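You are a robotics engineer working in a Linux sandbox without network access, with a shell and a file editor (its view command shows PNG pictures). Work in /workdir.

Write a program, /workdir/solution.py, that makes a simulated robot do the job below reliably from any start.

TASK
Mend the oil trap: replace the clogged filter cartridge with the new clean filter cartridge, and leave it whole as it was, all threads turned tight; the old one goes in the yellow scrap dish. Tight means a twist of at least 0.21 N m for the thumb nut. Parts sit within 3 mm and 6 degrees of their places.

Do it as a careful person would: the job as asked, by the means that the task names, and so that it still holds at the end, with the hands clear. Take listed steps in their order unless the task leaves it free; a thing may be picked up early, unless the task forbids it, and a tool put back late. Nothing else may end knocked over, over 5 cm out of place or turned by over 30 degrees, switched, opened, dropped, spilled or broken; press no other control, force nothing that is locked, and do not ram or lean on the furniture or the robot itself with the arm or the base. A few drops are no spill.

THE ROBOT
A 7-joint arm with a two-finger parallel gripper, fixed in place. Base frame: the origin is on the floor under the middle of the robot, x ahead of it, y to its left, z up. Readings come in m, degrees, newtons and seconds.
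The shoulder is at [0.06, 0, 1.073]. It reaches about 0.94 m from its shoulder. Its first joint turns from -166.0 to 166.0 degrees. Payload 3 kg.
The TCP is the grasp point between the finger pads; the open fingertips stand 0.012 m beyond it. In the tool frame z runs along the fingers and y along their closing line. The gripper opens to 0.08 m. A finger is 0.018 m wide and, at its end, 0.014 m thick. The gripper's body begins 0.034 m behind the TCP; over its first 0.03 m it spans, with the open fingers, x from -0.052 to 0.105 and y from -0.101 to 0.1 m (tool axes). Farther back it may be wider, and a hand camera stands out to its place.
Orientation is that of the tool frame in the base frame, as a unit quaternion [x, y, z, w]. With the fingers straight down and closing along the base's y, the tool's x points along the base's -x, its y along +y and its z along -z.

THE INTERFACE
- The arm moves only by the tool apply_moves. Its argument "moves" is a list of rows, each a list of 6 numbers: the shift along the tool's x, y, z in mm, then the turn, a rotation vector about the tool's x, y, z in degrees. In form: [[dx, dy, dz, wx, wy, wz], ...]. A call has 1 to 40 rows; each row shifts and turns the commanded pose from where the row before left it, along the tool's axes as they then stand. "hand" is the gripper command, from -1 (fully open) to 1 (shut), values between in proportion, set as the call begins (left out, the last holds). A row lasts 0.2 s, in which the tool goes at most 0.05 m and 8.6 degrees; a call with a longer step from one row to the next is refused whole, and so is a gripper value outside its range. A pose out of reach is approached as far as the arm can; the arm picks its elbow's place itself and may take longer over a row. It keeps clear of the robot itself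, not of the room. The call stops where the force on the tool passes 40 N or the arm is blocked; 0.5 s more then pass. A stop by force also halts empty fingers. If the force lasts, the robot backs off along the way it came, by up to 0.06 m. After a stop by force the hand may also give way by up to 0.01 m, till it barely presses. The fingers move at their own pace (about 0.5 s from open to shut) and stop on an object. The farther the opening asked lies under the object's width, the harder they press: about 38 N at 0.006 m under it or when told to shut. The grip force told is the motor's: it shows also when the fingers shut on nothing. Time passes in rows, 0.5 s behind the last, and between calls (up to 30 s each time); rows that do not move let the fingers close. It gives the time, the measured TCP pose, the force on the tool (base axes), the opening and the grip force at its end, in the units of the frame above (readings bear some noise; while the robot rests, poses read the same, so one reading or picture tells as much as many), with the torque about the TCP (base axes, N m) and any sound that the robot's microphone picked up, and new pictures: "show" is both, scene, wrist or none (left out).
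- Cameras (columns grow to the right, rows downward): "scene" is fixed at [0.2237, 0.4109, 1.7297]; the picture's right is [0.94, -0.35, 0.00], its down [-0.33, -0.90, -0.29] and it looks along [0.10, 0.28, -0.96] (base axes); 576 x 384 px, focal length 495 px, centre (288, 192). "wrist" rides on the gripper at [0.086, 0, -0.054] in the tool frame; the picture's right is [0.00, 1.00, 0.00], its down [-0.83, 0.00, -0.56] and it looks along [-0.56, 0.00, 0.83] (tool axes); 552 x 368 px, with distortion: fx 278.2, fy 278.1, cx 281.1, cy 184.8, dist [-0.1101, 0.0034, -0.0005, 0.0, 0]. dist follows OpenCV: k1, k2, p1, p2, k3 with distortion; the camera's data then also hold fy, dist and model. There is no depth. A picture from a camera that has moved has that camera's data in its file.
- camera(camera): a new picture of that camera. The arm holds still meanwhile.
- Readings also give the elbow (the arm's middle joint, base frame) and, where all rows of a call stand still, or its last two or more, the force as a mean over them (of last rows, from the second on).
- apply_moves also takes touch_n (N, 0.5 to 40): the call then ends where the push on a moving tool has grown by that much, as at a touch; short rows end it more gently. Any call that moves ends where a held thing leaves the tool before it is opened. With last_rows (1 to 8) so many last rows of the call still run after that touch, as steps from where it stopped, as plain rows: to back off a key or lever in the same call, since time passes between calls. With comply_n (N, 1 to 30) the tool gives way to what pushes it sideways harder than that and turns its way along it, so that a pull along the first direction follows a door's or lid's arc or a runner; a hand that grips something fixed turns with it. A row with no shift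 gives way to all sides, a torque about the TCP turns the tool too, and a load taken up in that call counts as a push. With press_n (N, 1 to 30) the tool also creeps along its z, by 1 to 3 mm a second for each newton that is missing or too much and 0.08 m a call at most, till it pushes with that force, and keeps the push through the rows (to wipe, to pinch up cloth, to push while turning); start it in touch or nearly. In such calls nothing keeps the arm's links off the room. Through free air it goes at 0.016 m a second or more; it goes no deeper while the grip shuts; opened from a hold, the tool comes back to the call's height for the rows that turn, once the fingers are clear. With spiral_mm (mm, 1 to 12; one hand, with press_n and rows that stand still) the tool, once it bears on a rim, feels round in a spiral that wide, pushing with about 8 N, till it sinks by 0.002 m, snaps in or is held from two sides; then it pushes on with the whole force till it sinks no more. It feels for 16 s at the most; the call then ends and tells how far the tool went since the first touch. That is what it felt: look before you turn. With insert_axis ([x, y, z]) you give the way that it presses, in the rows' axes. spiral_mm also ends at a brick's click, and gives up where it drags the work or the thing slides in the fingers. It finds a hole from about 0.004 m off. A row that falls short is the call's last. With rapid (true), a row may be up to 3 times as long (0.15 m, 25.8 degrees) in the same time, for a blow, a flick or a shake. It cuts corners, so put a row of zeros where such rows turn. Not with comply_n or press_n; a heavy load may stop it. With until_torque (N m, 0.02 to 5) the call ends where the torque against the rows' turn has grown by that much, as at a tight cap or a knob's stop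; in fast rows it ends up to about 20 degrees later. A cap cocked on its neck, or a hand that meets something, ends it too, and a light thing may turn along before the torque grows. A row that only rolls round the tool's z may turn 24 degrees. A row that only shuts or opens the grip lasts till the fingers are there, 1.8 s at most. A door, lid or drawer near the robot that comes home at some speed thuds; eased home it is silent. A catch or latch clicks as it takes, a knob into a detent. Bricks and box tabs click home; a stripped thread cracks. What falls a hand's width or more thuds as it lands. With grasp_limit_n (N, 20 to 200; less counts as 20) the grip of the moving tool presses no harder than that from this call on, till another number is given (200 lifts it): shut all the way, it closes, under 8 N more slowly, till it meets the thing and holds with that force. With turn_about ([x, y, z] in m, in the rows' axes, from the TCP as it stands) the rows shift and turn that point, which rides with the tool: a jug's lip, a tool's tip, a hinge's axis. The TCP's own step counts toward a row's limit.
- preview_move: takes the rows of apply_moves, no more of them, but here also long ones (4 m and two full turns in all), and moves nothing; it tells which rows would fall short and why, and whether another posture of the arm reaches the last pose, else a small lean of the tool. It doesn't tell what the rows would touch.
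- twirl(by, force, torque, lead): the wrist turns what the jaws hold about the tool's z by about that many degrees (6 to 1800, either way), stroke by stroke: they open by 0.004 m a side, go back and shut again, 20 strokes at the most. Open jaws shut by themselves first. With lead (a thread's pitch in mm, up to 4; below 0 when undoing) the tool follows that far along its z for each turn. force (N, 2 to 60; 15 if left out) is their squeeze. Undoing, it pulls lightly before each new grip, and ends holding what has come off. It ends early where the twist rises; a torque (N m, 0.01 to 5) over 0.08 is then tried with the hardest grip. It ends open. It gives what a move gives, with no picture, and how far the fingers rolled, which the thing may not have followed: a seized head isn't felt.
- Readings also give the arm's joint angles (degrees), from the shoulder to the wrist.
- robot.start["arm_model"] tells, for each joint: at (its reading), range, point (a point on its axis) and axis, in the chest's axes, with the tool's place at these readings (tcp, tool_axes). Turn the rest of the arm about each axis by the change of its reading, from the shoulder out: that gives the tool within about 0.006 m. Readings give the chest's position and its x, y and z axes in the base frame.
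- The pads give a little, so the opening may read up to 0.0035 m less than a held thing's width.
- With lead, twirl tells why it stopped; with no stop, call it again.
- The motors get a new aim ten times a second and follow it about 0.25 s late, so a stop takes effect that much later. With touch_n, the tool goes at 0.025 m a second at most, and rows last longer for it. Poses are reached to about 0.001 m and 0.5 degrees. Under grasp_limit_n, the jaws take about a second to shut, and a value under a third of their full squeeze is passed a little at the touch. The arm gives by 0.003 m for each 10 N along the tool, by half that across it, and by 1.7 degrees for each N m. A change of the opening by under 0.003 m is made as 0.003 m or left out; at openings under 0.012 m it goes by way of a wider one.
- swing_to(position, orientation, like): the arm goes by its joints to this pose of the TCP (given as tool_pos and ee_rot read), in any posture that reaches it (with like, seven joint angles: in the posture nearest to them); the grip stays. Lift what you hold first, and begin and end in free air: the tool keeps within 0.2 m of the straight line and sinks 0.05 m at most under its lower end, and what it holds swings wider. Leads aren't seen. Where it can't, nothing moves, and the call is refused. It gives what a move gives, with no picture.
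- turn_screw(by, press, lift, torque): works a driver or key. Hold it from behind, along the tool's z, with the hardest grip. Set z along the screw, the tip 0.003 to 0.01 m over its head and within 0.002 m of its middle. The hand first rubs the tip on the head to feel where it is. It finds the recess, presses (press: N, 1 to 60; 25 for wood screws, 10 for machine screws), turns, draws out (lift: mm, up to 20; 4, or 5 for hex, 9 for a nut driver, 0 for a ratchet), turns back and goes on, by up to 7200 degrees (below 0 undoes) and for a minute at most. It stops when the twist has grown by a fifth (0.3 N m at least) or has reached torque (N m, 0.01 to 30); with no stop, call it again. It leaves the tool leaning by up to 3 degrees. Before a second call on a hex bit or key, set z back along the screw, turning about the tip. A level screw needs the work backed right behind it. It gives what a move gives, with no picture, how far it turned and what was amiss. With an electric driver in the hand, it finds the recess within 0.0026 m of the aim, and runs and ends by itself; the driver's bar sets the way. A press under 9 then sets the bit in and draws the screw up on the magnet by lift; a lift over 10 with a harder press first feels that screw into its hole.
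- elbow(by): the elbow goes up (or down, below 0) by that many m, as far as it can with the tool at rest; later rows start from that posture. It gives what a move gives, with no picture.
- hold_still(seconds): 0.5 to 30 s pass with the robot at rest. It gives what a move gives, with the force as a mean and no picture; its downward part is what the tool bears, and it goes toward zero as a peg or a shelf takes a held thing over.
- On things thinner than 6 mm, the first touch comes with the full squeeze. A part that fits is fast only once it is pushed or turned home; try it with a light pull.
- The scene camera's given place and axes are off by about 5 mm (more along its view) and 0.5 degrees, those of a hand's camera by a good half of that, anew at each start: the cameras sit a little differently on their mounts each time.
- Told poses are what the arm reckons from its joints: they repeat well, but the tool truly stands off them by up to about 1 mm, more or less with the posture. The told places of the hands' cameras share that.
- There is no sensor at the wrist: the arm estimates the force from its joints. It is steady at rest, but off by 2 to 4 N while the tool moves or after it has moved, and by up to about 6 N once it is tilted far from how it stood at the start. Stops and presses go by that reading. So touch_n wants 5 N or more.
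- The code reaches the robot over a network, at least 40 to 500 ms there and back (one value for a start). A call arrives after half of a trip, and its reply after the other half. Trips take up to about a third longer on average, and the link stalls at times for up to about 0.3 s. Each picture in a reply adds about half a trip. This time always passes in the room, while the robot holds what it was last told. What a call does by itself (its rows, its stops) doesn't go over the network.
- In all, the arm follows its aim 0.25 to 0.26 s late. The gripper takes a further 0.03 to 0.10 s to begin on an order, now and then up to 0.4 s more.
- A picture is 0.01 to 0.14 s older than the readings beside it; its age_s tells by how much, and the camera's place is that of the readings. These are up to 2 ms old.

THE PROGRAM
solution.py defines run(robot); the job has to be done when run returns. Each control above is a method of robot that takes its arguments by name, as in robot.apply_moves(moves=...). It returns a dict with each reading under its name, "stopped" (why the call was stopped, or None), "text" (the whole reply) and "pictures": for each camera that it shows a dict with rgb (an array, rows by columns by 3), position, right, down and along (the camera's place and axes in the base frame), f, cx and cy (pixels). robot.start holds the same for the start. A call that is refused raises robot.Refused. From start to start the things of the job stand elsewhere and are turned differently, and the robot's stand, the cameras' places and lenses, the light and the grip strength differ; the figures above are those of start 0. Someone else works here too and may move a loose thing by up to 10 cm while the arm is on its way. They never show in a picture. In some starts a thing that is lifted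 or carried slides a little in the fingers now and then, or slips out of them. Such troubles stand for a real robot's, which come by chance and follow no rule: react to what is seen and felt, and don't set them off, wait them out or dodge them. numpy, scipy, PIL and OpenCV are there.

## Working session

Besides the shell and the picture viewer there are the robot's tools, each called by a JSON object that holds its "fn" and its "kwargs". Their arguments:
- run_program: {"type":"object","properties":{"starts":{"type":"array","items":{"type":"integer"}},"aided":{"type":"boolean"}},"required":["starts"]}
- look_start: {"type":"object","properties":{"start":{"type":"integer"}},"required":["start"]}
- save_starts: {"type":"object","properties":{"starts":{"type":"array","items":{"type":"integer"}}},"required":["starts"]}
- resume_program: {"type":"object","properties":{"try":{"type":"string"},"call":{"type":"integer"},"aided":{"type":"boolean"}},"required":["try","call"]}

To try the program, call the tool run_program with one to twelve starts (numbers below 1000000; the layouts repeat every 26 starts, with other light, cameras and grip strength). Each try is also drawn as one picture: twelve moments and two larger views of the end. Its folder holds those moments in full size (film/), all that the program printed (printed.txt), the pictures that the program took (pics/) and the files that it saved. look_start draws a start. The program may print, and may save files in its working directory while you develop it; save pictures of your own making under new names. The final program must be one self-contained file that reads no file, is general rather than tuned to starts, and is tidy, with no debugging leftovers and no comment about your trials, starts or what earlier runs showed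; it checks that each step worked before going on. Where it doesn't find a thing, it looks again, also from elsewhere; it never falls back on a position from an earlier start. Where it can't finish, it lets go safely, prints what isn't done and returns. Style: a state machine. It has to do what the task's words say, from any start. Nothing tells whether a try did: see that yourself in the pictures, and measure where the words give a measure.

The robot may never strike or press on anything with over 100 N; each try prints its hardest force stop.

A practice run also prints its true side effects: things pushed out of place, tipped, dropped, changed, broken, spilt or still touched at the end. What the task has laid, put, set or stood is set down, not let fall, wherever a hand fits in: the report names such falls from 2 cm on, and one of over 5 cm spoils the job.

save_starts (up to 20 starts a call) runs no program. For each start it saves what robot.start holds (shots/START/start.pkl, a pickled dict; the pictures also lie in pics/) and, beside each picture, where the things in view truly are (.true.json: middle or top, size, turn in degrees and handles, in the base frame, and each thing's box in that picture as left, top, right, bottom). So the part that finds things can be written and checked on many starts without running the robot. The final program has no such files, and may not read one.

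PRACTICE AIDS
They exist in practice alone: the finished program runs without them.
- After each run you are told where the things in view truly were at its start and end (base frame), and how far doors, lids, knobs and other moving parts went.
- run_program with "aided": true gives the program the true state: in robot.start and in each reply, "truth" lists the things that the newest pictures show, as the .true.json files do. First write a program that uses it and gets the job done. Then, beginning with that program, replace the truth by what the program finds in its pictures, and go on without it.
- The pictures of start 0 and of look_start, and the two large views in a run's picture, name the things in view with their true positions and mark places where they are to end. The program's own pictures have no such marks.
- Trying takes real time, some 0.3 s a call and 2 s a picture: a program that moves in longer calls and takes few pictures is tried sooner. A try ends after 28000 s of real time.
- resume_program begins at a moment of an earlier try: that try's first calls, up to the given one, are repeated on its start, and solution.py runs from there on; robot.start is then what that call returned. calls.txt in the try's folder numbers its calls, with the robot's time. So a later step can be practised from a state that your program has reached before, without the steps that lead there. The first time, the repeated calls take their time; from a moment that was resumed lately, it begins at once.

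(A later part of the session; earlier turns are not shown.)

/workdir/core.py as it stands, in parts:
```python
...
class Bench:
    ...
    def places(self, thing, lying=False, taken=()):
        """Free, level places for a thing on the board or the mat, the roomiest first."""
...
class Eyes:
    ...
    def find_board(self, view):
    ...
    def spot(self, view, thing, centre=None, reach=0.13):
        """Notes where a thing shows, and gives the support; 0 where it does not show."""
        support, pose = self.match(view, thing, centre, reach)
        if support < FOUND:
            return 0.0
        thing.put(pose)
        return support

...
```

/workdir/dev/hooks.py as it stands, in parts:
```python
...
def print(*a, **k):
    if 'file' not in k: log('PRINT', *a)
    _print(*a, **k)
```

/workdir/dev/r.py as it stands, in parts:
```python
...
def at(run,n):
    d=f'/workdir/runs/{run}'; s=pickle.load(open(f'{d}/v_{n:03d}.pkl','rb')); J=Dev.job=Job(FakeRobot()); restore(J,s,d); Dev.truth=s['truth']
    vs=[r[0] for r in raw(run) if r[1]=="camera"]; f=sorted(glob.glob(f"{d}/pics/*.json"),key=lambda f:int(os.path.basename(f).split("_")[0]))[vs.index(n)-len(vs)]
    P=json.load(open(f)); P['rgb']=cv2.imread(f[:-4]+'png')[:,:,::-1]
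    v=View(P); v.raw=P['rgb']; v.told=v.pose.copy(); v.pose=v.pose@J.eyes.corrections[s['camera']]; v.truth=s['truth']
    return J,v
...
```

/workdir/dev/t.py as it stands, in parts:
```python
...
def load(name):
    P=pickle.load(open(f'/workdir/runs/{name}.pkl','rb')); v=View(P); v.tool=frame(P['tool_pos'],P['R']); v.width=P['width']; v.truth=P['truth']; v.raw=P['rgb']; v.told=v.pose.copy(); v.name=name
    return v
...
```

{"fn": "run_program", "kwargs": {"starts": [348,349,350,351,352,353,354,355,356,357,358,359], "aided": true}}

```text
start 348: the program ran to its end; ended at 909 s after 514 calls; force stops 0; side effects: none; picture: runs/061_start348/film.png
truly, at the start (base frame, m): oil trap base middle [0.282, 0.757, 0.787], turned 31.0 degrees; clean filter cartridge middle [0.184, 0.624, 0.753], turned -13.0 degrees; trap bowl middle [0.282, 0.757, 0.788], turned 31.0 degrees; clamp bar middle [0.282, 0.757, 0.827], turned 31.0 degrees; thumb nut middle [0.234, 0.728, 0.84], turned 31.0 degrees; thumb nut middle [0.33, 0.785, 0.84], turned 31.0 degrees; clogged filter cartridge middle [0.282, 0.757, 0.78], turned 31.0 degrees; yellow scrap dish top [0.047, 0.761, 0.732], turned -124.0 degrees
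truly, at the end (base frame, m): oil trap base middle [0.282, 0.756, 0.787], turned 30.0 degrees; clean filter cartridge middle [0.282, 0.757, 0.78], turned -34.0 degrees; trap bowl middle [0.283, 0.756, 0.788], turned 70.0 degrees; clamp bar middle [0.282, 0.757, 0.827], turned 31.0 degrees; thumb nut middle [0.234, 0.728, 0.84], turned -129.0 degrees; thumb nut middle [0.33, 0.785, 0.84], turned 40.0 degrees; clogged filter cartridge middle [0.047, 0.763, 0.757], turned 34.0 degrees; yellow toner plug middle [0.484, 0.742, 0.726], turned -180.0 degrees; parts board middle [0.148, 0.701, 0.727], turned 3.0 degrees; yellow toner plug middle [0.506, 0.802, 0.726], turned 180.0 degrees; purple toner plug middle [0.527, 0.742, 0.726], turned -180.0 degrees; purple toner plug middle [0.548, 0.802, 0.726], turned 180.0 degrees; red toner plug middle [0.569, 0.742, 0.726], turned -180.0 degrees; yellow toner lead middle [0.494, 0.943, 0.722]; scrap dish middle [0.047, 0.762, 0.74], turned -124.0 degrees; red toner plug middle [0.59, 0.802, 0.726], turned 180.0 degrees
The oil trap is mended, and the clogged cartridge is in the scrap dish.
Trying to check the work: the arm did not get where it was sent (out of reach).
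The oil trap is mended, and the clogged cartridge is in the scrap dish.
Trying to check the work: the arm did not get where it was sent (out of reach).
The oil trap is mended, and the clogged cartridge is in the scrap dish.
Trying to check the work: the arm did not get where it was sent (out of reach).
The oil trap is mended, and the clogged cartridge is in the scrap dish.
Trying to check the work: the arm did not get where it was sent (out of reach).
The oil trap is mended, and the clogged cartridge is in the scrap dish.
Trying to check the work: the arm did not get where it was sent (out of reach).
Not done: check the work.
calls 514 sim 909s real 1270s cpu 61s

start 349: the program ran to its end; ended at 969 s after 481 calls; force stops 0; side effects: none; picture: runs/061_start349/film.png
truly, at the start (base frame, m): oil trap base middle [0.457, 0.556, 0.787], turned -21.0 degrees; clean filter cartridge middle [0.708, 0.581, 0.753], turned -162.0 degrees; trap bowl middle [0.457, 0.556, 0.788], turned -21.0 degrees; clamp bar middle [0.457, 0.556, 0.827], turned -21.0 degrees; thumb nut middle [0.405, 0.576, 0.84], turned -21.0 degrees; thumb nut middle [0.509, 0.536, 0.84], turned -21.0 degrees; clogged filter cartridge middle [0.457, 0.556, 0.78], turned -21.0 degrees; yellow scrap dish top [0.27, 0.685, 0.732], turned 0.0 degrees; scrap dish middle [0.27, 0.685, 0.74], turned 0.0 degrees; parts board middle [0.46, 0.605, 0.727], turned 0.0 degrees
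truly, at the end (base frame, m): oil trap base middle [0.457, 0.555, 0.787], turned -22.0 degrees; clean filter cartridge middle [0.457, 0.555, 0.78], turned -90.0 degrees; trap bowl middle [0.458, 0.555, 0.788], turned -2.0 degrees; clamp bar middle [0.457, 0.556, 0.827], turned -22.0 degrees; thumb nut middle [0.405, 0.576, 0.84], turned -107.0 degrees; thumb nut middle [0.509, 0.535, 0.84], turned 9.0 degrees; clogged filter cartridge middle [0.272, 0.685, 0.757], turned -2.0 degrees; yellow scrap dish top [0.27, 0.685, 0.732], turned 0.0 degrees; parts board middle [0.46, 0.605, 0.727], turned 0.0 degrees; scrap dish middle [0.27, 0.685, 0.74], turned 0.0 degrees; oil trap leaflet middle [0.349, 0.934, 0.853], turned 10.0 degrees; yellow toner plug middle [0.784, 0.642, 0.726], turned -180.0 degrees; purple face towel middle [0.024, 0.7, 0.743], its own corners [[-0.054, 0.628, 0.728], [0.103, 0.622, 0.739], [0.095, 0.764, 0.753], [-0.032, 0.716, 0.763]], 29% lying open; white towel dish middle [0.025, 0.7, 0.74], turned 0.0 degrees; yellow toner plug middle [0.805, 0.702, 0.726], turned -180.0 degrees
The oil trap is mended, and the clogged cartridge is in the scrap dish.
second: twist 0.28 nut turned -2 grip 41.2; first : twist -0.01 nut turned 0 grip 41.5; calls 481 sim 969s real 1382s cpu 59s

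start 350: the program ran to its end; ended at 1030 s after 498 calls; force stops 0; side effects: none; picture: runs/061_start350/film.png
truly, at the start (base frame, m): oil trap base middle [0.783, 0.106, 0.787], turned -42.0 degrees; clean filter cartridge middle [0.764, -0.022, 0.753], turned 145.0 degrees; trap bowl middle [0.783, 0.106, 0.788], turned -42.0 degrees; clamp bar middle [0.783, 0.106, 0.827], turned -42.0 degrees; thumb nut middle [0.742, 0.144, 0.84], turned -42.0 degrees; thumb nut middle [0.825, 0.069, 0.84], turned -42.0 degrees; clogged filter cartridge middle [0.783, 0.106, 0.78], turned -42.0 degrees; yellow scrap dish top [0.603, 0.283, 0.732], turned -110.0 degrees
truly, at the end (base frame, m): oil trap base middle [0.783, 0.105, 0.787], turned -43.0 degrees; clean filter cartridge middle [0.783, 0.105, 0.78], turned 114.0 degrees; trap bowl middle [0.783, 0.104, 0.788], turned 7.0 degrees; clamp bar middle [0.783, 0.105, 0.827], turned -42.0 degrees; thumb nut middle [0.742, 0.143, 0.84], turned 174.0 degrees; thumb nut middle [0.824, 0.067, 0.84], turned 180.0 degrees; clogged filter cartridge middle [0.604, 0.282, 0.757], turned -22.0 degrees; parts board middle [0.639, 0.164, 0.727], turned -45.0 degrees; scrap dish middle [0.603, 0.284, 0.74], turned -110.0 degrees; yellow toner plug middle [0.867, -0.03, 0.726], turned 135.0 degrees; yellow toner plug middle [0.925, -0.003, 0.726], turned 135.0 degrees; oil trap leaflet middle [0.854, 0.398, 0.853], turned -43.0 degrees; purple toner plug middle [0.897, -0.06, 0.726], turned 135.0 degrees; purple toner plug middle [0.955, -0.033, 0.726], turned 135.0 degrees; yellow toner lead middle [1.016, 0.106, 0.722]; red toner plug middle [0.927, -0.09, 0.726], turned 135.0 degrees
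The oil trap is mended, and the clogged cartridge is in the scrap dish.
second: twist 0.24 nut turned -4 grip 46.0; first : twist 0.35 nut turned -3 grip 45.9; calls 498 sim 1030s real 1511s cpu 61s

start 351: the program ran to its end; ended at 955 s after 482 calls; force stops 0; side effects: none; picture: runs/061_start351/film.png
truly, at the start (base frame, m): oil trap base middle [0.456, 0.605, 0.787], turned -7.0 degrees; clean filter cartridge middle [0.607, 0.562, 0.753], turned 125.0 degrees; trap bowl middle [0.456, 0.605, 0.788], turned -7.0 degrees; clamp bar middle [0.456, 0.605, 0.827], turned -7.0 degrees; thumb nut middle [0.401, 0.612, 0.84], turned -7.0 degrees; thumb nut middle [0.512, 0.598, 0.84], turned -7.0 degrees; clogged filter cartridge middle [0.456, 0.605, 0.78], turned -7.0 degrees; yellow scrap dish top [0.251, 0.696, 0.732], turned -4.0 degrees; parts board middle [0.435, 0.602, 0.727], turned -4.0 degrees
truly, at the end (base frame, m): oil trap base middle [0.456, 0.606, 0.787], turned -6.0 degrees; clean filter cartridge middle [0.456, 0.606, 0.78], turned 55.0 degrees; trap bowl middle [0.455, 0.606, 0.788], turned -77.0 degrees; clamp bar middle [0.455, 0.606, 0.827], turned -6.0 degrees; thumb nut middle [0.4, 0.612, 0.84], turned -173.0 degrees; thumb nut middle [0.511, 0.6, 0.84], turned 25.0 degrees; clogged filter cartridge middle [0.251, 0.695, 0.757], turned 11.0 degrees; yellow scrap dish top [0.251, 0.696, 0.732], turned -4.0 degrees; parts board middle [0.435, 0.602, 0.727], turned -4.0 degrees; scrap dish middle [0.251, 0.696, 0.74], turned -4.0 degrees; oil trap leaflet middle [0.398, 0.92, 0.853], turned 3.0 degrees; yellow toner plug middle [0.734, 0.642, 0.726], turned -180.0 degrees; yellow toner plug middle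 [0.756, 0.702, 0.726], turned 180.0 degrees; purple toner plug middle [0.777, 0.642, 0.726], turned -180.0 degrees; purple toner plug middle [0.798, 0.702, 0.726], turned 180.0 degrees; yellow toner lead middle [0.744, 0.843, 0.722]
The oil trap is mended, and the clogged cartridge is in the scrap dish.
second: twist 0.01 nut turned 0 grip 39.5; first : twist 0.24 nut turned -2 grip 39.3; calls 482 sim 955s real 1350s cpu 55s

start 352: the program did not end by itself; ended at 1 s after 2 calls; force stops 0; side effects: none; picture: runs/061_start352/film.png
truly, at the start (base frame, m): oil trap base middle [0.289, 0.762, 0.787], turned 25.0 degrees; clean filter cartridge middle [0.465, 0.68, 0.753], turned 125.0 degrees; trap bowl middle [0.289, 0.762, 0.788], turned 25.0 degrees; clamp bar middle [0.289, 0.762, 0.827], turned 25.0 degrees; thumb nut middle [0.238, 0.738, 0.84], turned 25.0 degrees; thumb nut middle [0.34, 0.785, 0.84], turned 25.0 degrees; clogged filter cartridge middle [0.289, 0.762, 0.78], turned 25.0 degrees; yellow scrap dish top [0.07, 0.785, 0.732], turned 0.0 degrees
truly, at the end (base frame, m): oil trap base middle [0.289, 0.762, 0.787], turned 25.0 degrees; clean filter cartridge middle [0.465, 0.68, 0.753], turned 125.0 degrees; trap bowl middle [0.289, 0.762, 0.788], turned 25.0 degrees; clamp bar middle [0.289, 0.762, 0.827], turned 25.0 degrees; thumb nut middle [0.238, 0.738, 0.84], turned 25.0 degrees; thumb nut middle [0.34, 0.785, 0.84], turned 25.0 degrees; clogged filter cartridge middle [0.289, 0.762, 0.78], turned 25.0 degrees; yellow scrap dish top [0.07, 0.785, 0.732], turned 0.0 degrees

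start 353: the program ran to its end; ended at 896 s after 493 calls; force stops 0; side effects: none; picture: runs/061_start353/film.png
truly, at the start (base frame, m): oil trap base middle [0.358, 0.683, 0.787], turned -15.0 degrees; clean filter cartridge middle [0.287, 0.541, 0.753], turned -119.0 degrees; trap bowl middle [0.358, 0.683, 0.788], turned -15.0 degrees; clamp bar middle [0.358, 0.683, 0.827], turned -15.0 degrees; thumb nut middle [0.304, 0.697, 0.84], turned -15.0 degrees; thumb nut middle [0.412, 0.669, 0.84], turned -15.0 degrees; clogged filter cartridge middle [0.358, 0.683, 0.78], turned -15.0 degrees; yellow scrap dish top [0.158, 0.684, 0.732], turned 171.0 degrees; parts board middle [0.262, 0.612, 0.727], turned -2.0 degrees
truly, at the end (base frame, m): oil trap base middle [0.358, 0.681, 0.787], turned -16.0 degrees; clean filter cartridge middle [0.358, 0.681, 0.78], turned -71.0 degrees; trap bowl middle [0.358, 0.681, 0.788], turned -107.0 degrees; clamp bar middle [0.358, 0.681, 0.827], turned -16.0 degrees; thumb nut middle [0.304, 0.696, 0.84], turned 175.0 degrees; thumb nut middle [0.412, 0.665, 0.84], turned -148.0 degrees; clogged filter cartridge middle [0.155, 0.684, 0.757], turned 0.0 degrees; yellow scrap dish top [0.158, 0.685, 0.732], turned 171.0 degrees; parts board middle [0.262, 0.613, 0.727], turned -2.0 degrees; scrap dish middle [0.158, 0.685, 0.74], turned 171.0 degrees; oil trap leaflet middle [0.273, 0.932, 0.853], turned 4.0 degrees
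The oil trap is mended, and the clogged cartridge is in the scrap dish.
second: twist 0.01 nut turned 0 grip 44.1; first : twist 0.14 nut turned 0 grip 43.9; calls 493 sim 896s real 1323s cpu 63s

start 354: the program ran to its end; ended at 938 s after 479 calls; force stops 0; side effects: none; picture: runs/061_start354/film.png
truly, at the start (base frame, m): oil trap base middle [0.271, 0.58, 0.787], turned 6.0 degrees; clean filter cartridge middle [0.487, 0.657, 0.753], turned -83.0 degrees; trap bowl middle [0.271, 0.58, 0.788], turned 6.0 degrees; clamp bar middle [0.271, 0.58, 0.827], turned 6.0 degrees; thumb nut middle [0.216, 0.574, 0.84], turned 6.0 degrees; thumb nut middle [0.327, 0.586, 0.84], turned 6.0 degrees; clogged filter cartridge middle [0.271, 0.58, 0.78], turned 6.0 degrees; yellow scrap dish top [0.129, 0.736, 0.732], turned -1.0 degrees
truly, at the end (base frame, m): oil trap base middle [0.272, 0.58, 0.787], turned 6.0 degrees; clean filter cartridge middle [0.272, 0.58, 0.78], turned -141.0 degrees; trap bowl middle [0.272, 0.581, 0.788], turned -63.0 degrees; clamp bar middle [0.272, 0.58, 0.827], turned 7.0 degrees; thumb nut middle [0.216, 0.573, 0.84], turned -141.0 degrees; thumb nut middle [0.327, 0.586, 0.84], turned 9.0 degrees; clogged filter cartridge middle [0.128, 0.736, 0.757], turned 1.0 degrees; yellow scrap dish top [0.129, 0.736, 0.732], turned -1.0 degrees; parts board middle [0.318, 0.652, 0.727], turned -1.0 degrees; scrap dish middle [0.129, 0.736, 0.74], turned -1.0 degrees; purple face towel middle [-0.126, 0.75, 0.743], its own corners [[-0.204, 0.678, 0.728], [-0.047, 0.672, 0.739], [-0.055, 0.814, 0.753], [-0.182, 0.766, 0.763]], 29% lying open; oil trap leaflet middle [0.213, 0.985, 0.853], turned 1.0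 degrees; white towel dish middle [-0.125, 0.75, 0.74], turned 0.0 degrees
The oil trap is mended, and the clogged cartridge is in the scrap dish.
second: twist 0.29 nut turned -5 grip 44.9; first : twist 0.12 nut turned 0 grip 45.1; calls 479 sim 938s real 1328s cpu 54s

start 355: the program ran to its end; ended at 1076 s after 500 calls; force stops 0; side effects: none; picture: runs/061_start355/film.png
truly, at the start (base frame, m): oil trap base middle [0.339, 0.714, 0.787], turned 27.0 degrees; clean filter cartridge middle [0.588, 0.585, 0.753], turned 166.0 degrees; trap bowl middle [0.339, 0.714, 0.788], turned 27.0 degrees; clamp bar middle [0.339, 0.714, 0.827], turned 27.0 degrees; thumb nut middle [0.289, 0.688, 0.84], turned 27.0 degrees; thumb nut middle [0.389, 0.739, 0.84], turned 27.0 degrees; clogged filter cartridge middle [0.339, 0.714, 0.78], turned 27.0 degrees; yellow scrap dish top [0.144, 0.722, 0.732], turned 4.0 degrees
truly, at the end (base frame, m): oil trap base middle [0.337, 0.712, 0.787], turned 27.0 degrees; clean filter cartridge middle [0.337, 0.713, 0.78], turned -118.0 degrees; trap bowl middle [0.338, 0.713, 0.788], turned 57.0 degrees; clamp bar middle [0.338, 0.712, 0.827], turned 27.0 degrees; thumb nut middle [0.287, 0.687, 0.84], turned -122.0 degrees; thumb nut middle [0.387, 0.738, 0.84], turned -95.0 degrees; clogged filter cartridge middle [0.147, 0.72, 0.757], turned 18.0 degrees; parts board middle [0.339, 0.656, 0.727], turned 4.0 degrees; scrap dish middle [0.144, 0.722, 0.74], turned 4.0 degrees; oil trap leaflet middle [0.348, 0.978, 0.853], turned 3.0 degrees; purple face towel middle [-0.076, 0.75, 0.743], its own corners [[-0.154, 0.678, 0.728], [0.003, 0.672, 0.739], [-0.005, 0.814, 0.753], [-0.132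, 0.766, 0.763]], 29% lying open; white towel dish middle [-0.075, 0.75, 0.74], turned 0.0 degrees; yellow toner plug middle [0.684, 0.692, 0.726], turned -180.0 degrees; yellow toner plug middle [0.705, 0.752, 0.726], turned -180.0 degrees
The oil trap is mended, and the clogged cartridge is in the scrap dish.
second: twist -0.11 nut turned 1 grip 41.8; first : twist 0.30 nut turned -4 grip 42.2; calls 500 sim 1076s real 1492s cpu 55s

start 356: the program ran to its end; ended at 918 s after 489 calls; force stops 0; side effects: none; picture: runs/061_start356/film.png
truly, at the start (base frame, m): oil trap base middle [0.241, 0.7, 0.787], turned -29.0 degrees; clean filter cartridge middle [0.485, 0.679, 0.753], turned -95.0 degrees; trap bowl middle [0.241, 0.7, 0.788], turned -29.0 degrees; clamp bar middle [0.241, 0.7, 0.827], turned -29.0 degrees; thumb nut middle [0.192, 0.728, 0.84], turned -29.0 degrees; thumb nut middle [0.29, 0.673, 0.84], turned -29.0 degrees; clogged filter cartridge middle [0.241, 0.7, 0.78], turned -29.0 degrees; yellow scrap dish top [0.069, 0.846, 0.732], turned -2.0 degrees
truly, at the end (base frame, m): oil trap base middle [0.241, 0.701, 0.787], turned -29.0 degrees; clean filter cartridge middle [0.241, 0.701, 0.78], turned -86.0 degrees; trap bowl middle [0.241, 0.702, 0.788], turned -39.0 degrees; clamp bar middle [0.241, 0.702, 0.827], turned -30.0 degrees; thumb nut middle [0.192, 0.729, 0.84], turned 176.0 degrees; thumb nut middle [0.29, 0.674, 0.84], turned -154.0 degrees; clogged filter cartridge middle [0.068, 0.824, 0.757], turned 105.0 degrees; yellow scrap dish top [0.069, 0.847, 0.732], turned -2.0 degrees; parts board middle [0.256, 0.76, 0.727], turned -2.0 degrees; scrap dish middle [0.069, 0.847, 0.74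], turned -2.0 degrees; oil trap leaflet middle [0.274, 1.085, 0.853], turned 1.0 degrees; purple face towel middle [-0.176, 0.85, 0.743], its own corners [[-0.254, 0.778, 0.728], [-0.097, 0.772, 0.739], [-0.105, 0.914, 0.753], [-0.232, 0.866, 0.763]], 29% lying open; white towel dish middle [-0.175, 0.85, 0.74], turned 0.0 degrees; yellow toner plug middle [0.584, 0.792, 0.726], turned -180.0 degrees
The oil trap is mended, and the clogged cartridge is in the scrap dish.
second: twist 0.10 nut turned -2 grip 37.0; first : twist 0.13 nut turned -1 grip 36.8; calls 489 sim 918s real 1300s cpu 58s

start 357: the program ran to its end; ended at 1015 s after 495 calls; force stops 0; side effects: none; picture: runs/061_start357/film.png
truly, at the start (base frame, m): oil trap base middle [0.353, 0.68, 0.787], turned 37.0 degrees; clean filter cartridge middle [0.538, 0.717, 0.753], turned -4.0 degrees; trap bowl middle [0.353, 0.68, 0.788], turned 37.0 degrees; clamp bar middle [0.353, 0.68, 0.827], turned 37.0 degrees; thumb nut middle [0.309, 0.646, 0.84], turned 37.0 degrees; thumb nut middle [0.398, 0.713, 0.84], turned 37.0 degrees; clogged filter cartridge middle [0.353, 0.68, 0.78], turned 37.0 degrees; yellow scrap dish top [0.163, 0.798, 0.732], turned -4.0 degrees
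truly, at the end (base frame, m): oil trap base middle [0.357, 0.679, 0.787], turned 39.0 degrees; clean filter cartridge middle [0.357, 0.679, 0.78], turned 11.0 degrees; trap bowl middle [0.358, 0.679, 0.788], turned 109.0 degrees; clamp bar middle [0.357, 0.679, 0.827], turned 40.0 degrees; thumb nut middle [0.314, 0.643, 0.84], turned -9.0 degrees; thumb nut middle [0.4, 0.714, 0.841], turned -64.0 degrees; clogged filter cartridge middle [0.161, 0.779, 0.757], turned 55.0 degrees; yellow scrap dish top [0.163, 0.799, 0.732], turned -4.0 degrees; parts board middle [0.346, 0.705, 0.727], turned -4.0 degrees; scrap dish middle [0.163, 0.799, 0.74], turned -4.0 degrees; oil trap leaflet middle [0.317, 1.002, 0.853], turned 4.0 degrees; yellow toner plug middle [0.684, 0.742, 0.726], turned -180.0 degrees; purple face towel middle [-0.076, 0.8, 0.743], its own corners [[-0.154, 0.728, 0.728], [0.003, 0.722, 0.739], [-0.005, 0.864, 0.753], [-0.132, 0.816, 0.763]], 29% lying open; white towel dish middle [-0.075, 0.8, 0.74], turned 0.0 degrees; yellow toner plug middle [0.705, 0.802, 0.726], turned -180.0 degrees
Trying to fit the clean cartridge: the arm did not get where it was sent (stopped in row 4: the held thing left the tool; the commanded pose is now the measured one).
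The oil trap is mended, and the clogged cartridge is in the scrap dish.
second: twist 0.24 nut turned -1 grip 40.9; first : twist -0.02 nut turned 0 grip 41.8; calls 495 sim 1015s real 1419s cpu 59s

start 358: the program ran to its end; ended at 875 s after 476 calls; force stops 0; side effects: none; picture: runs/061_start358/film.png
truly, at the start (base frame, m): oil trap base middle [0.457, 0.666, 0.787], turned 14.0 degrees; clean filter cartridge middle [0.555, 0.537, 0.753], turned 138.0 degrees; trap bowl middle [0.457, 0.666, 0.788], turned 14.0 degrees; clamp bar middle [0.457, 0.666, 0.827], turned 14.0 degrees; thumb nut middle [0.403, 0.652, 0.84], turned 14.0 degrees; thumb nut middle [0.512, 0.679, 0.84], turned 14.0 degrees; clogged filter cartridge middle [0.457, 0.666, 0.78], turned 14.0 degrees; yellow scrap dish top [0.229, 0.599, 0.732], turned -146.0 degrees; parts board middle [0.31, 0.605, 0.727], turned 0.0 degrees
truly, at the end (base frame, m): oil trap base middle [0.457, 0.665, 0.787], turned 14.0 degrees; clean filter cartridge middle [0.457, 0.665, 0.78], turned 99.0 degrees; trap bowl middle [0.457, 0.666, 0.788], turned 64.0 degrees; clamp bar middle [0.457, 0.666, 0.827], turned 14.0 degrees; thumb nut middle [0.403, 0.651, 0.84], turned -154.0 degrees; thumb nut middle [0.511, 0.679, 0.84], turned -96.0 degrees; clogged filter cartridge middle [0.229, 0.598, 0.757], turned 39.0 degrees; yellow toner plug middle [0.634, 0.642, 0.726], turned -180.0 degrees; yellow toner plug middle [0.656, 0.702, 0.726], turned 180.0 degrees; purple toner plug middle [0.677, 0.642, 0.726], turned -180.0 degrees; purple toner plug middle [0.698, 0.702, 0.726], turned 180.0 degrees; parts board middle [0.31, 0.605, 0.727], turned 0.0 degrees;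 red toner plug middle [0.719, 0.642, 0.726], turned -180.0 degrees; yellow toner lead middle [0.644, 0.843, 0.722]; red toner plug middle [0.74, 0.702, 0.726], turned 180.0 degrees; purple toner lead middle [0.687, 0.843, 0.722]
The oil trap is mended, and the clogged cartridge is in the scrap dish.
Trying to check the work: the arm did not get where it was sent (out of reach).
The oil trap is mended, and the clogged cartridge is in the scrap dish.
Trying to check the work: the arm did not get where it was sent (out of reach).
The oil trap is mended, and the clogged cartridge is in the scrap dish.
Trying to check the work: the arm did not get where it was sent (out of reach).
The oil trap is mended, and the clogged cartridge is in the scrap dish.
Trying to check the work: the arm did not get where it was sent (out of reach).
The oil trap is mended, and the clogged cartridge is in the scrap dish.
Trying to check the work: the arm did not get where it was sent (out of reach).
Not done: check the work.
calls 476 sim 875s real 1222s cpu 58s

start 359: the program did not end by itself; ended at 1 s after 2 calls; force stops 0; side effects: none; picture: runs/061_start359/film.png
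truly, at the start (base frame, m): oil trap base middle [0.403, 0.566, 0.787], turned 14.0 degrees; clean filter cartridge middle [0.279, 0.454, 0.753], turned 54.0 degrees; trap bowl middle [0.403, 0.566, 0.788], turned 14.0 degrees; clamp bar middle [0.403, 0.566, 0.827], turned 14.0 degrees; thumb nut middle [0.349, 0.552, 0.84], turned 14.0 degrees; thumb nut middle [0.457, 0.579, 0.84], turned 14.0 degrees; clogged filter cartridge middle [0.403, 0.566, 0.78], turned 14.0 degrees; yellow scrap dish top [0.145, 0.456, 0.732], turned -16.0 degrees; scrap dish middle [0.145, 0.456, 0.74], turned -16.0 degrees; parts board middle [0.276, 0.502, 0.727], turned 4.0 degrees; oil trap leaflet middle [0.15, 0.803, 0.853], turned 4.0 degrees
truly, at the end (base frame, m): oil trap base middle [0.403, 0.566, 0.787], turned 14.0 degrees; clean filter cartridge middle [0.279, 0.454, 0.753], turned 54.0 degrees; trap bowl middle [0.403, 0.566, 0.788], turned 14.0 degrees; clamp bar middle [0.403, 0.566, 0.827], turned 14.0 degrees; thumb nut middle [0.349, 0.552, 0.84], turned 14.0 degrees; thumb nut middle [0.457, 0.579, 0.84], turned 14.0 degrees; clogged filter cartridge middle [0.403, 0.566, 0.78], turned 14.0 degrees; yellow scrap dish top [0.145, 0.456, 0.732], turned -16.0 degrees; scrap dish middle [0.145, 0.456, 0.74], turned -16.0 degrees; parts board middle [0.276, 0.502, 0.727], turned 4.0 degrees; oil trap leaflet middle [0.15, 0.803, 0.853], turned 4.0 degrees
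```

```bash
cd /workdir; dmesg 2>/dev/null | grep -i -E "oom|killed" | tail -8 | cut -c1-250; for s in 352 359; do ls -la runs/061_start$s; cat runs/061_start$s/printed.txt; cat runs/061_start$s/log.txt | cut -c1-200; done; free -m; ps aux --sort=-rss | head -5 | cut -c1-200
```

```text
total 1056
drwxr-xr-x   4 agent agent   4096 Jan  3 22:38 .
drwxr-xr-x 166 agent agent   4096 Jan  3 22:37 ..
-rw-r--r--   1 agent agent     34 Jan  1  1970 calls.txt
drwxr-xr-x   2 agent agent   4096 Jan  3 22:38 film
-rw-r--r--   1 agent agent 937262 Jan  1  1970 film.png
-rw-r--r--   1 agent agent    109 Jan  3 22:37 log.txt
drwxr-xr-x   2 agent agent   4096 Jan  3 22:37 pics
-rw-r--r--   1 agent agent      0 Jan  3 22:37 printed.txt
-rw-r--r--   1 agent agent   3177 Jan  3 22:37 raw.pk
-rw-r--r--   1 agent agent 103308 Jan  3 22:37 solution.py
-rw-r--r--   1 agent agent   3217 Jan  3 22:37 st_000_SURVEY.pkl
-rw-r--r--   1 agent agent   3228 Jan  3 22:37 v_002.pkl
[0 0] ===== SURVEY
[1 1]   . hold_ 0  {'seconds': 0.5} -> [  72.7  476.8 1103.7] F [0.0, 0.0, 0.0] w 0.08 []
total 1156
drwxr-xr-x   4 agent agent    4096 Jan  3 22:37 .
drwxr-xr-x 166 agent agent    4096 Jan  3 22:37 ..
-rw-r--r--   1 agent agent      34 Jan  1  1970 calls.txt
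drwxr-xr-x   2 agent agent    4096 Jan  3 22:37 film
-rw-r--r--   1 agent agent 1040024 Jan  1  1970 film.png
-rw-r--r--   1 agent agent     113 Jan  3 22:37 log.txt
drwxr-xr-x   2 agent agent    4096 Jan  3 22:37 pics
-rw-r--r--   1 agent agent       0 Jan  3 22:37 printed.txt
-rw-r--r--   1 agent agent    3940 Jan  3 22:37 raw.pk
-rw-r--r--   1 agent agent  103308 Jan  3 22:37 solution.py
-rw-r--r--   1 agent agent    3596 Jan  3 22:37 st_000_SURVEY.pkl
-rw-r--r--   1 agent agent    3607 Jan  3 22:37 v_002.pkl
[0 0] ===== SURVEY
[1 1]   . hold_ 0  {'seconds': 0.5} -> [ 223.   446.3 1028.9] F [-0.1, 0.0, -0.1] w 0.0801 []
               total        used        free      shared  buff/cache   available
Mem:            3984         287        3764          13         113        3697
Swap:              0           0           0
USER       PID %CPU %MEM    VSZ   RSS TTY      STAT START   TIME COMMAND
root         1  0.8  0.3  64972 13204 ?        S<Ll 21:05   1:00 /process_api --firecracker-init --addr 0.0.0.0:2024 --max-ws-buffer-size 32768 --block-local-connections --log-vsock-port 5002 --contro
agent     3757  0.0  0.1   7112  4204 ?        R    23:09   0:00 ps aux --sort=-rss
agent     3759  0.0  0.0   7696  3400 ?        S    23:09   0:00 cut -c1-200
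```

```bash
cd /workdir && python3 - <<'E'
import pickle,glob,numpy as np
np.set_printoptions(precision=2,suppress=True,linewidth=220)
for f in sorted(glob.glob('runs/061_*/twist.pkl')):
    for k,(free,held,again,y0,g) in pickle.load(open(f,'rb')).items():
        w=lambda a:(a+180)%360-180
        print(f[14:17],k[:3],'free Mz %.2f again %.2f'%(free[2:,0].mean(),again[:,0].mean()),'Mz',held[:,0]-np.r_[free[2:,0],again[:,0]].mean())
        print('     hand free',w(free[-1,1]-free[0,1]).round(1),'aim',w(free[-1,3]-free[0,3]).round(1),'| held hand',w(held[1::2,1]-free[-1,1]).round(1),'nut',w(held[1::2,2]-y0),'again',w(again[[0,-1],1]-free[-1,1]).round(1))
E
```

```text
349 sec free Mz 0.15 again 0.14 Mz [0.15 0.16 0.22 0.22 0.23 0.18 0.3  0.43 0.27 0.22 0.32 0.32 0.35 0.26]
     hand free -3.0 aim -2.7 | held hand [-0.3 -0.6 -1.3 -2.2 -2.5 -3.4 -3.6] nut [-1. -1. -1. -1. -1. -2. -2.] again [-4.7 -6.3]
349 fir free Mz 0.13 again 0.07 Mz [ 0.09  0.06  0.2   0.17  0.07  0.04  0.02  0.08  0.01 -0.05 -0.08 -0.07 -0.13 -0.11]
     hand free -2.5 aim -2.7 | held hand [-0.3 -1.1 -1.6 -2.3 -2.9 -3.6 -4.2] nut [0. 0. 0. 0. 0. 0. 0.] again [-4.3 -5.8]
350 sec free Mz -0.20 again -0.11 Mz [0.09 0.1  0.1  0.22 0.14 0.31 0.32 0.18 0.34 0.36 0.19 0.06 0.17 0.3 ]
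     hand free -2.5 aim -2.7 | held hand [-0.3 -0.9 -1.4 -2.  -2.4 -3.3 -3.8] nut [-1. -1. -2. -2. -3. -4. -4.] again [-4.8 -6.3]
350 fir free Mz -0.32 again -0.30 Mz [-0.02  0.14  0.16  0.24  0.39  0.34  0.37  0.05  0.42  0.33  0.5   0.41  0.5   0.25]
     hand free -3.0 aim -2.7 | held hand [-0.1 -0.8 -1.1 -1.8 -2.4 -3.  -3.5] nut [-1. -1. -1. -1. -2. -2. -3.] again [-4.6 -6.1]
351 sec free Mz 0.04 again 0.02 Mz [-0.05  0.14  0.12  0.06  0.08 -0.09  0.08  0.03 -0.06 -0.   -0.13  0.09  0.04 -0.01]
     hand free -3.1 aim -2.7 | held hand [-0.3 -1.  -1.4 -2.4 -3.  -3.6 -4.2] nut [0. 0. 0. 0. 0. 0. 0.] again [-4.3 -5.8]
351 fir free Mz -0.06 again 0.16 Mz [0.28 0.16 0.21 0.19 0.24 0.16 0.45 0.19 0.16 0.26 0.2  0.12 0.37 0.33]
     hand free -2.4 aim -2.7 | held hand [ 0.1 -0.6 -1.1 -1.8 -2.3 -2.9 -3.6] nut [ 0. -1. -1. -1. -1. -2. -2.] again [-4.6 -6.1]
353 sec free Mz 0.01 again 0.02 Mz [ 0.09  0.05  0.16  0.1   0.05  0.04 -0.04  0.04  0.    0.01 -0.03  0.06 -0.07 -0.03]
     hand free -2.6 aim -2.7 | held hand [-0.4 -1.1 -1.9 -2.4 -3.  -3.9 -4.5] nut [0. 0. 0. 0. 0. 0. 0.] again [-4.5 -5.8]
353 fir free Mz -0.01 again 0.09 Mz [0.05 0.24 0.22 0.22 0.06 0.21 0.17 0.26 0.08 0.17 0.16 0.11 0.09 0.07]
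     hand free -2.5 aim -2.7 | held hand [-0.5 -1.2 -1.5 -2.3 -2.9 -3.3 -4. ] nut [0. 0. 0. 0. 0. 0. 0.] again [-4.5 -6. ]
354 sec free Mz 0.03 again 0.12 Mz [0.33 0.11 0.25 0.13 0.23 0.23 0.27 0.1  0.42 0.11 0.42 0.22 0.49 0.57]
     hand free -3.0 aim -2.7 | held hand [-0.1 -0.7 -1.4 -2.1 -2.4 -3.  -3.6] nut [-1. -1. -2. -3. -3. -4. -5.] again [-4.8 -6.3]
354 fir free Mz 0.09 again 0.04 Mz [-0.04  0.14  0.12  0.11  0.11  0.24  0.22  0.11  0.17  0.    0.01  0.17  0.09  0.04]
     hand free -3.0 aim -2.7 | held hand [-0.2 -0.7 -1.1 -1.7 -2.5 -3.1 -3.8] nut [0. 0. 0. 0. 0. 0. 0.] again [-4.3 -5.7]
355 sec free Mz -0.02 again -0.06 Mz [-0.07  0.01 -0.02 -0.09 -0.1  -0.1  -0.07 -0.1  -0.15 -0.04 -0.13 -0.14 -0.1  -0.1 ]
     hand free -2.4 aim -2.7 | held hand [-0.7 -1.4 -1.8 -2.8 -3.5 -3.5 -4.3] nut [0. 0. 0. 1. 1. 1. 1.] again [-4.3 -5.8]
355 fir free Mz -0.07 again 0.01 Mz [0.25 0.41 0.23 0.35 0.23 0.3  0.32 0.3  0.27 0.31 0.37 0.28 0.35 0.28]
     hand free -3.0 aim -2.7 | held hand [-0.1 -0.7 -1.3 -1.8 -2.4 -3.  -3.6] nut [-1. -1. -2. -3. -3. -4. -4.] again [-4.  -5.5]
356 sec free Mz -0.12 again -0.13 Mz [ 0.16  0.18  0.24  0.23  0.28 -0.02  0.21  0.07 -0.04 -0.05  0.19  0.13  0.2  -0.02]
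     hand free -2.5 aim -2.7 | held hand [-0.3 -0.7 -1.7 -2.  -2.5 -3.5 -3.8] nut [ 0.  0. -1. -1. -1. -2. -2.] again [-4.3 -5.8]
356 fir free Mz 0.04 again 0.03 Mz [0.13 0.08 0.23 0.12 0.18 0.02 0.19 0.11 0.1  0.03 0.19 0.12 0.15 0.18]
     hand free -2.5 aim -2.7 | held hand [-0.3 -0.7 -1.5 -2.  -2.8 -3.2 -3.8] nut [ 0.  0.  0.  0. -1. -1. -1.] again [-4.4 -5.9]
357 sec free Mz -0.05 again 0.01 Mz [0.2  0.12 0.22 0.25 0.21 0.18 0.23 0.27 0.37 0.3  0.27 0.25 0.25 0.05]
     hand free -2.5 aim -2.7 | held hand [-0.2 -0.7 -1.3 -2.  -2.6 -3.1 -4. ] nut [ 0.  0.  0.  0.  0. -1. -1.] again [-4.5 -6.1]
357 fir free Mz -0.14 again -0.18 Mz [-0.02  0.18  0.11  0.08 -0.05  0.05  0.07 -0.04  0.01  0.03 -0.14 -0.09 -0.09 -0.  ]
     hand free -3.0 aim -2.7 | held hand [-0.5 -1.  -1.5 -2.1 -2.9 -3.5 -4.2] nut [0. 0. 0. 0. 0. 0. 0.] again [-4.6 -6.1]
```

```bash
cd /workdir && cat dev/r.py | head -40; cat > dev/mem.py <<'E'
import sys,resource,time,json,glob,tracemalloc
import numpy as np, cv2
exec(open('/workdir/core.py').read())
rss=lambda: resource.getrusage(resource.RUSAGE_SELF).ru_maxrss//1024
print('base',rss())
f=sorted(glob.glob(f'/workdir/runs/{sys.argv[1]}/pics/*_scene.png'))[-1]
pic=json.load(open(f[:-3]+'json')); pic['rgb']=cv2.imread(f)[...,::-1]
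print({k:v for k,v in pic.items() if k!='rgb'})
E
python3 dev/mem.py 061_start352
```

```text
"offline replay: J,v = at('020_start3', 18)"
import sys,os,subprocess; sys.path.insert(0,'/workdir/dev')
import pickle,glob,json,time,numpy as np,cv2
src=''.join(open(f).read() for f in sorted(glob.glob('/workdir/src/*.py')))+open('/workdir/dev/hooks.py').read()
exec(compile(src,'prog','exec'),globals())
print=_print
np.set_printoptions(precision=2,suppress=True,linewidth=200)
class FakeRobot:
    start=dict(tool_pos=[0,0,1],ee_rot=[0,1,0,0],width=0.08); start['joint angles']=[0]*7
    class Refused(Exception): pass
def at(run,n):
    d=f'/workdir/runs/{run}'; s=pickle.load(open(f'{d}/v_{n:03d}.pkl','rb')); J=Dev.job=Job(FakeRobot()); restore(J,s,d); Dev.truth=s['truth']
    vs=[r[0] for r in raw(run) if r[1]=="camera"]; f=sorted(glob.glob(f"{d}/pics/*.json"),key=lambda f:int(os.path.basename(f).split("_")[0]))[vs.index(n)-len(vs)]
    P=json.load(open(f)); P['rgb']=cv2.imread(f[:-4]+'png')[:,:,::-1]
    v=View(P); v.raw=P['rgb']; v.told=v.pose.copy(); v.pose=v.pose@J.eyes.corrections[s['camera']]; v.truth=s['truth']
    return J,v
def views(run): return sorted(int(os.path.basename(f)[2:-4]) for f in glob.glob(f'/workdir/runs/{run}/v_*.pkl'))
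def true_pose(thing):
    ts=[t for t in Dev.truth if t['name']==TRUE[thing.name]]
    if not ts: return None
    t=min(ts,key=lambda t:length(thing.middle-t.get('centre',t.get('top'))))
    return upright(*(np.array(t['centre'])-thing.shape.middle),t['yaw'])
def draw(sightings,x,scale=3,im=None):
    v=sightings[0].view
    if im is None: im=cv2.resize(v.raw[:,:,::-1].copy(),None,fx=scale,fy=scale,interpolation=cv2.INTER_CUBIC)
    for s in sightings:
        m=s.misfit(x); px=s.view.pixels(carry(s.placed(x),s.points))
        for p,e,t in zip(px,m,s.trust):
            cv2.circle(im,tuple(int(round(c*16)) for c in (p+0.5)*scale-0.5),16,(0,255,0) if abs(e)<0.7 and t>0.4 else (0,255,255) if abs(e)<1.5 and t>0.2 else (0,0,255),-1,cv2.LINE_AA,4)
    return im
def overlay(v,shape,pose,bl=(),scale=3,im=None):
    I=inverse(v.pose); s=Sighting(v,shape,lambda x:I@pose,[(a,I@b) for a,b in bl]); s.measure(0,2)
    return draw([s],0,scale,im=im)
def cut(im,v,p,r=70,scale=3):
    c=np.clip(v.project(np.array(p)),r,[v.rgb.shape[1]-r,v.rgb.shape[0]-r]).astype(int)
    return im[(c[1]-r)*scale:(c[1]+r)*scale,(c[0]-r)*scale:(c[0]+r)*scale]
def sheet(ims,cols,out='/tmp/a.png'):
    H=max(i.shape[0] for i in ims);W=max(i.shape[1] for i in ims)
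    ims=[np.pad(i,((0,H-i.shape[0]),(0,W-i.shape[1]),(0,0))) for i in ims]
    while len(ims)%cols: ims.append(ims[0]*0)
base 84
{'position': [0.2569, 0.4782, 1.6825], 'right': [0.9998, 0.0201, 0.0], 'down': [0.0193, -0.9605, -0.2777], 'along': [-0.0056, 0.2776, -0.9607], 'f': 527.5, 'cx': 288.0, 'cy': 192.0, 'age_s': 0.045}
```

```bash
cd /workdir && cat > dev/mem.py <<'E'
import resource,tracemalloc
exec(open('/workdir/dev/r.py').read())
rss=lambda: resource.getrusage(resource.RUSAGE_SELF).ru_maxrss//1024
print('base',rss())
tracemalloc.start()
def m(name,f):
    tracemalloc.reset_peak(); t=time.process_time(); r=f(); print(name,r,'peak MB',tracemalloc.get_traced_memory()[1]>>20,'maxrss',rss(),'%.1fs'%(time.process_time()-t))
J,v=at(sys.argv[1],2)
m('board',lambda:J.eyes.find_board(v))
for t in (J.bench.trap,J.bench.dish,J.bench.clean): m(t.name,lambda:(round(J.eyes.spot(v,t,J.bench.board.middle,0.4),3),t.pose is not None and t.middle*1e3))
for t in (J.bench.bar,J.bench.bowl): m('places '+t.name,lambda:len(J.bench.places(t)))
m('lying',lambda:len(J.bench.places(J.bench.bowl,True)))
E
python3 dev/mem.py 061_start352; python3 dev/mem.py 061_start359
```

```text
base 78
board True peak MB 368 maxrss 502 8.4s
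oil trap (0.859, array([283.6 , 764.94, 786.5 ])) peak MB 1043 maxrss 1154 5.9s
scrap dish (1.066, array([ 63.69, 788.07, 740.  ])) peak MB 999 maxrss 1154 4.5s
clean cartridge (np.float32(1.225), array([459.5, 682.4, 753. ])) peak MB 337 maxrss 1154 4.4s
places clamp bar 3808 peak MB 256 maxrss 1154 1.8s
places bowl 332 peak MB 16 maxrss 1154 0.1s
lying 5467 peak MB 207 maxrss 1154 1.4s
base 78
board True peak MB 489 maxrss 601 8.9s
oil trap (0.827, array([413.08, 561.62, 786.5 ])) peak MB 1091 maxrss 1206 10.3s
scrap dish (0.997, array([160.55, 451.77, 740.  ])) peak MB 938 maxrss 1206 5.2s
clean cartridge (np.float32(1.205), array([290.54, 450.78, 753.  ])) peak MB 330 maxrss 1206 4.3s
places clamp bar 1710 peak MB 323 maxrss 1206 2.2s
places bowl 270 peak MB 17 maxrss 1206 0.1s
lying 2879 peak MB 261 maxrss 1206 2.0s
```

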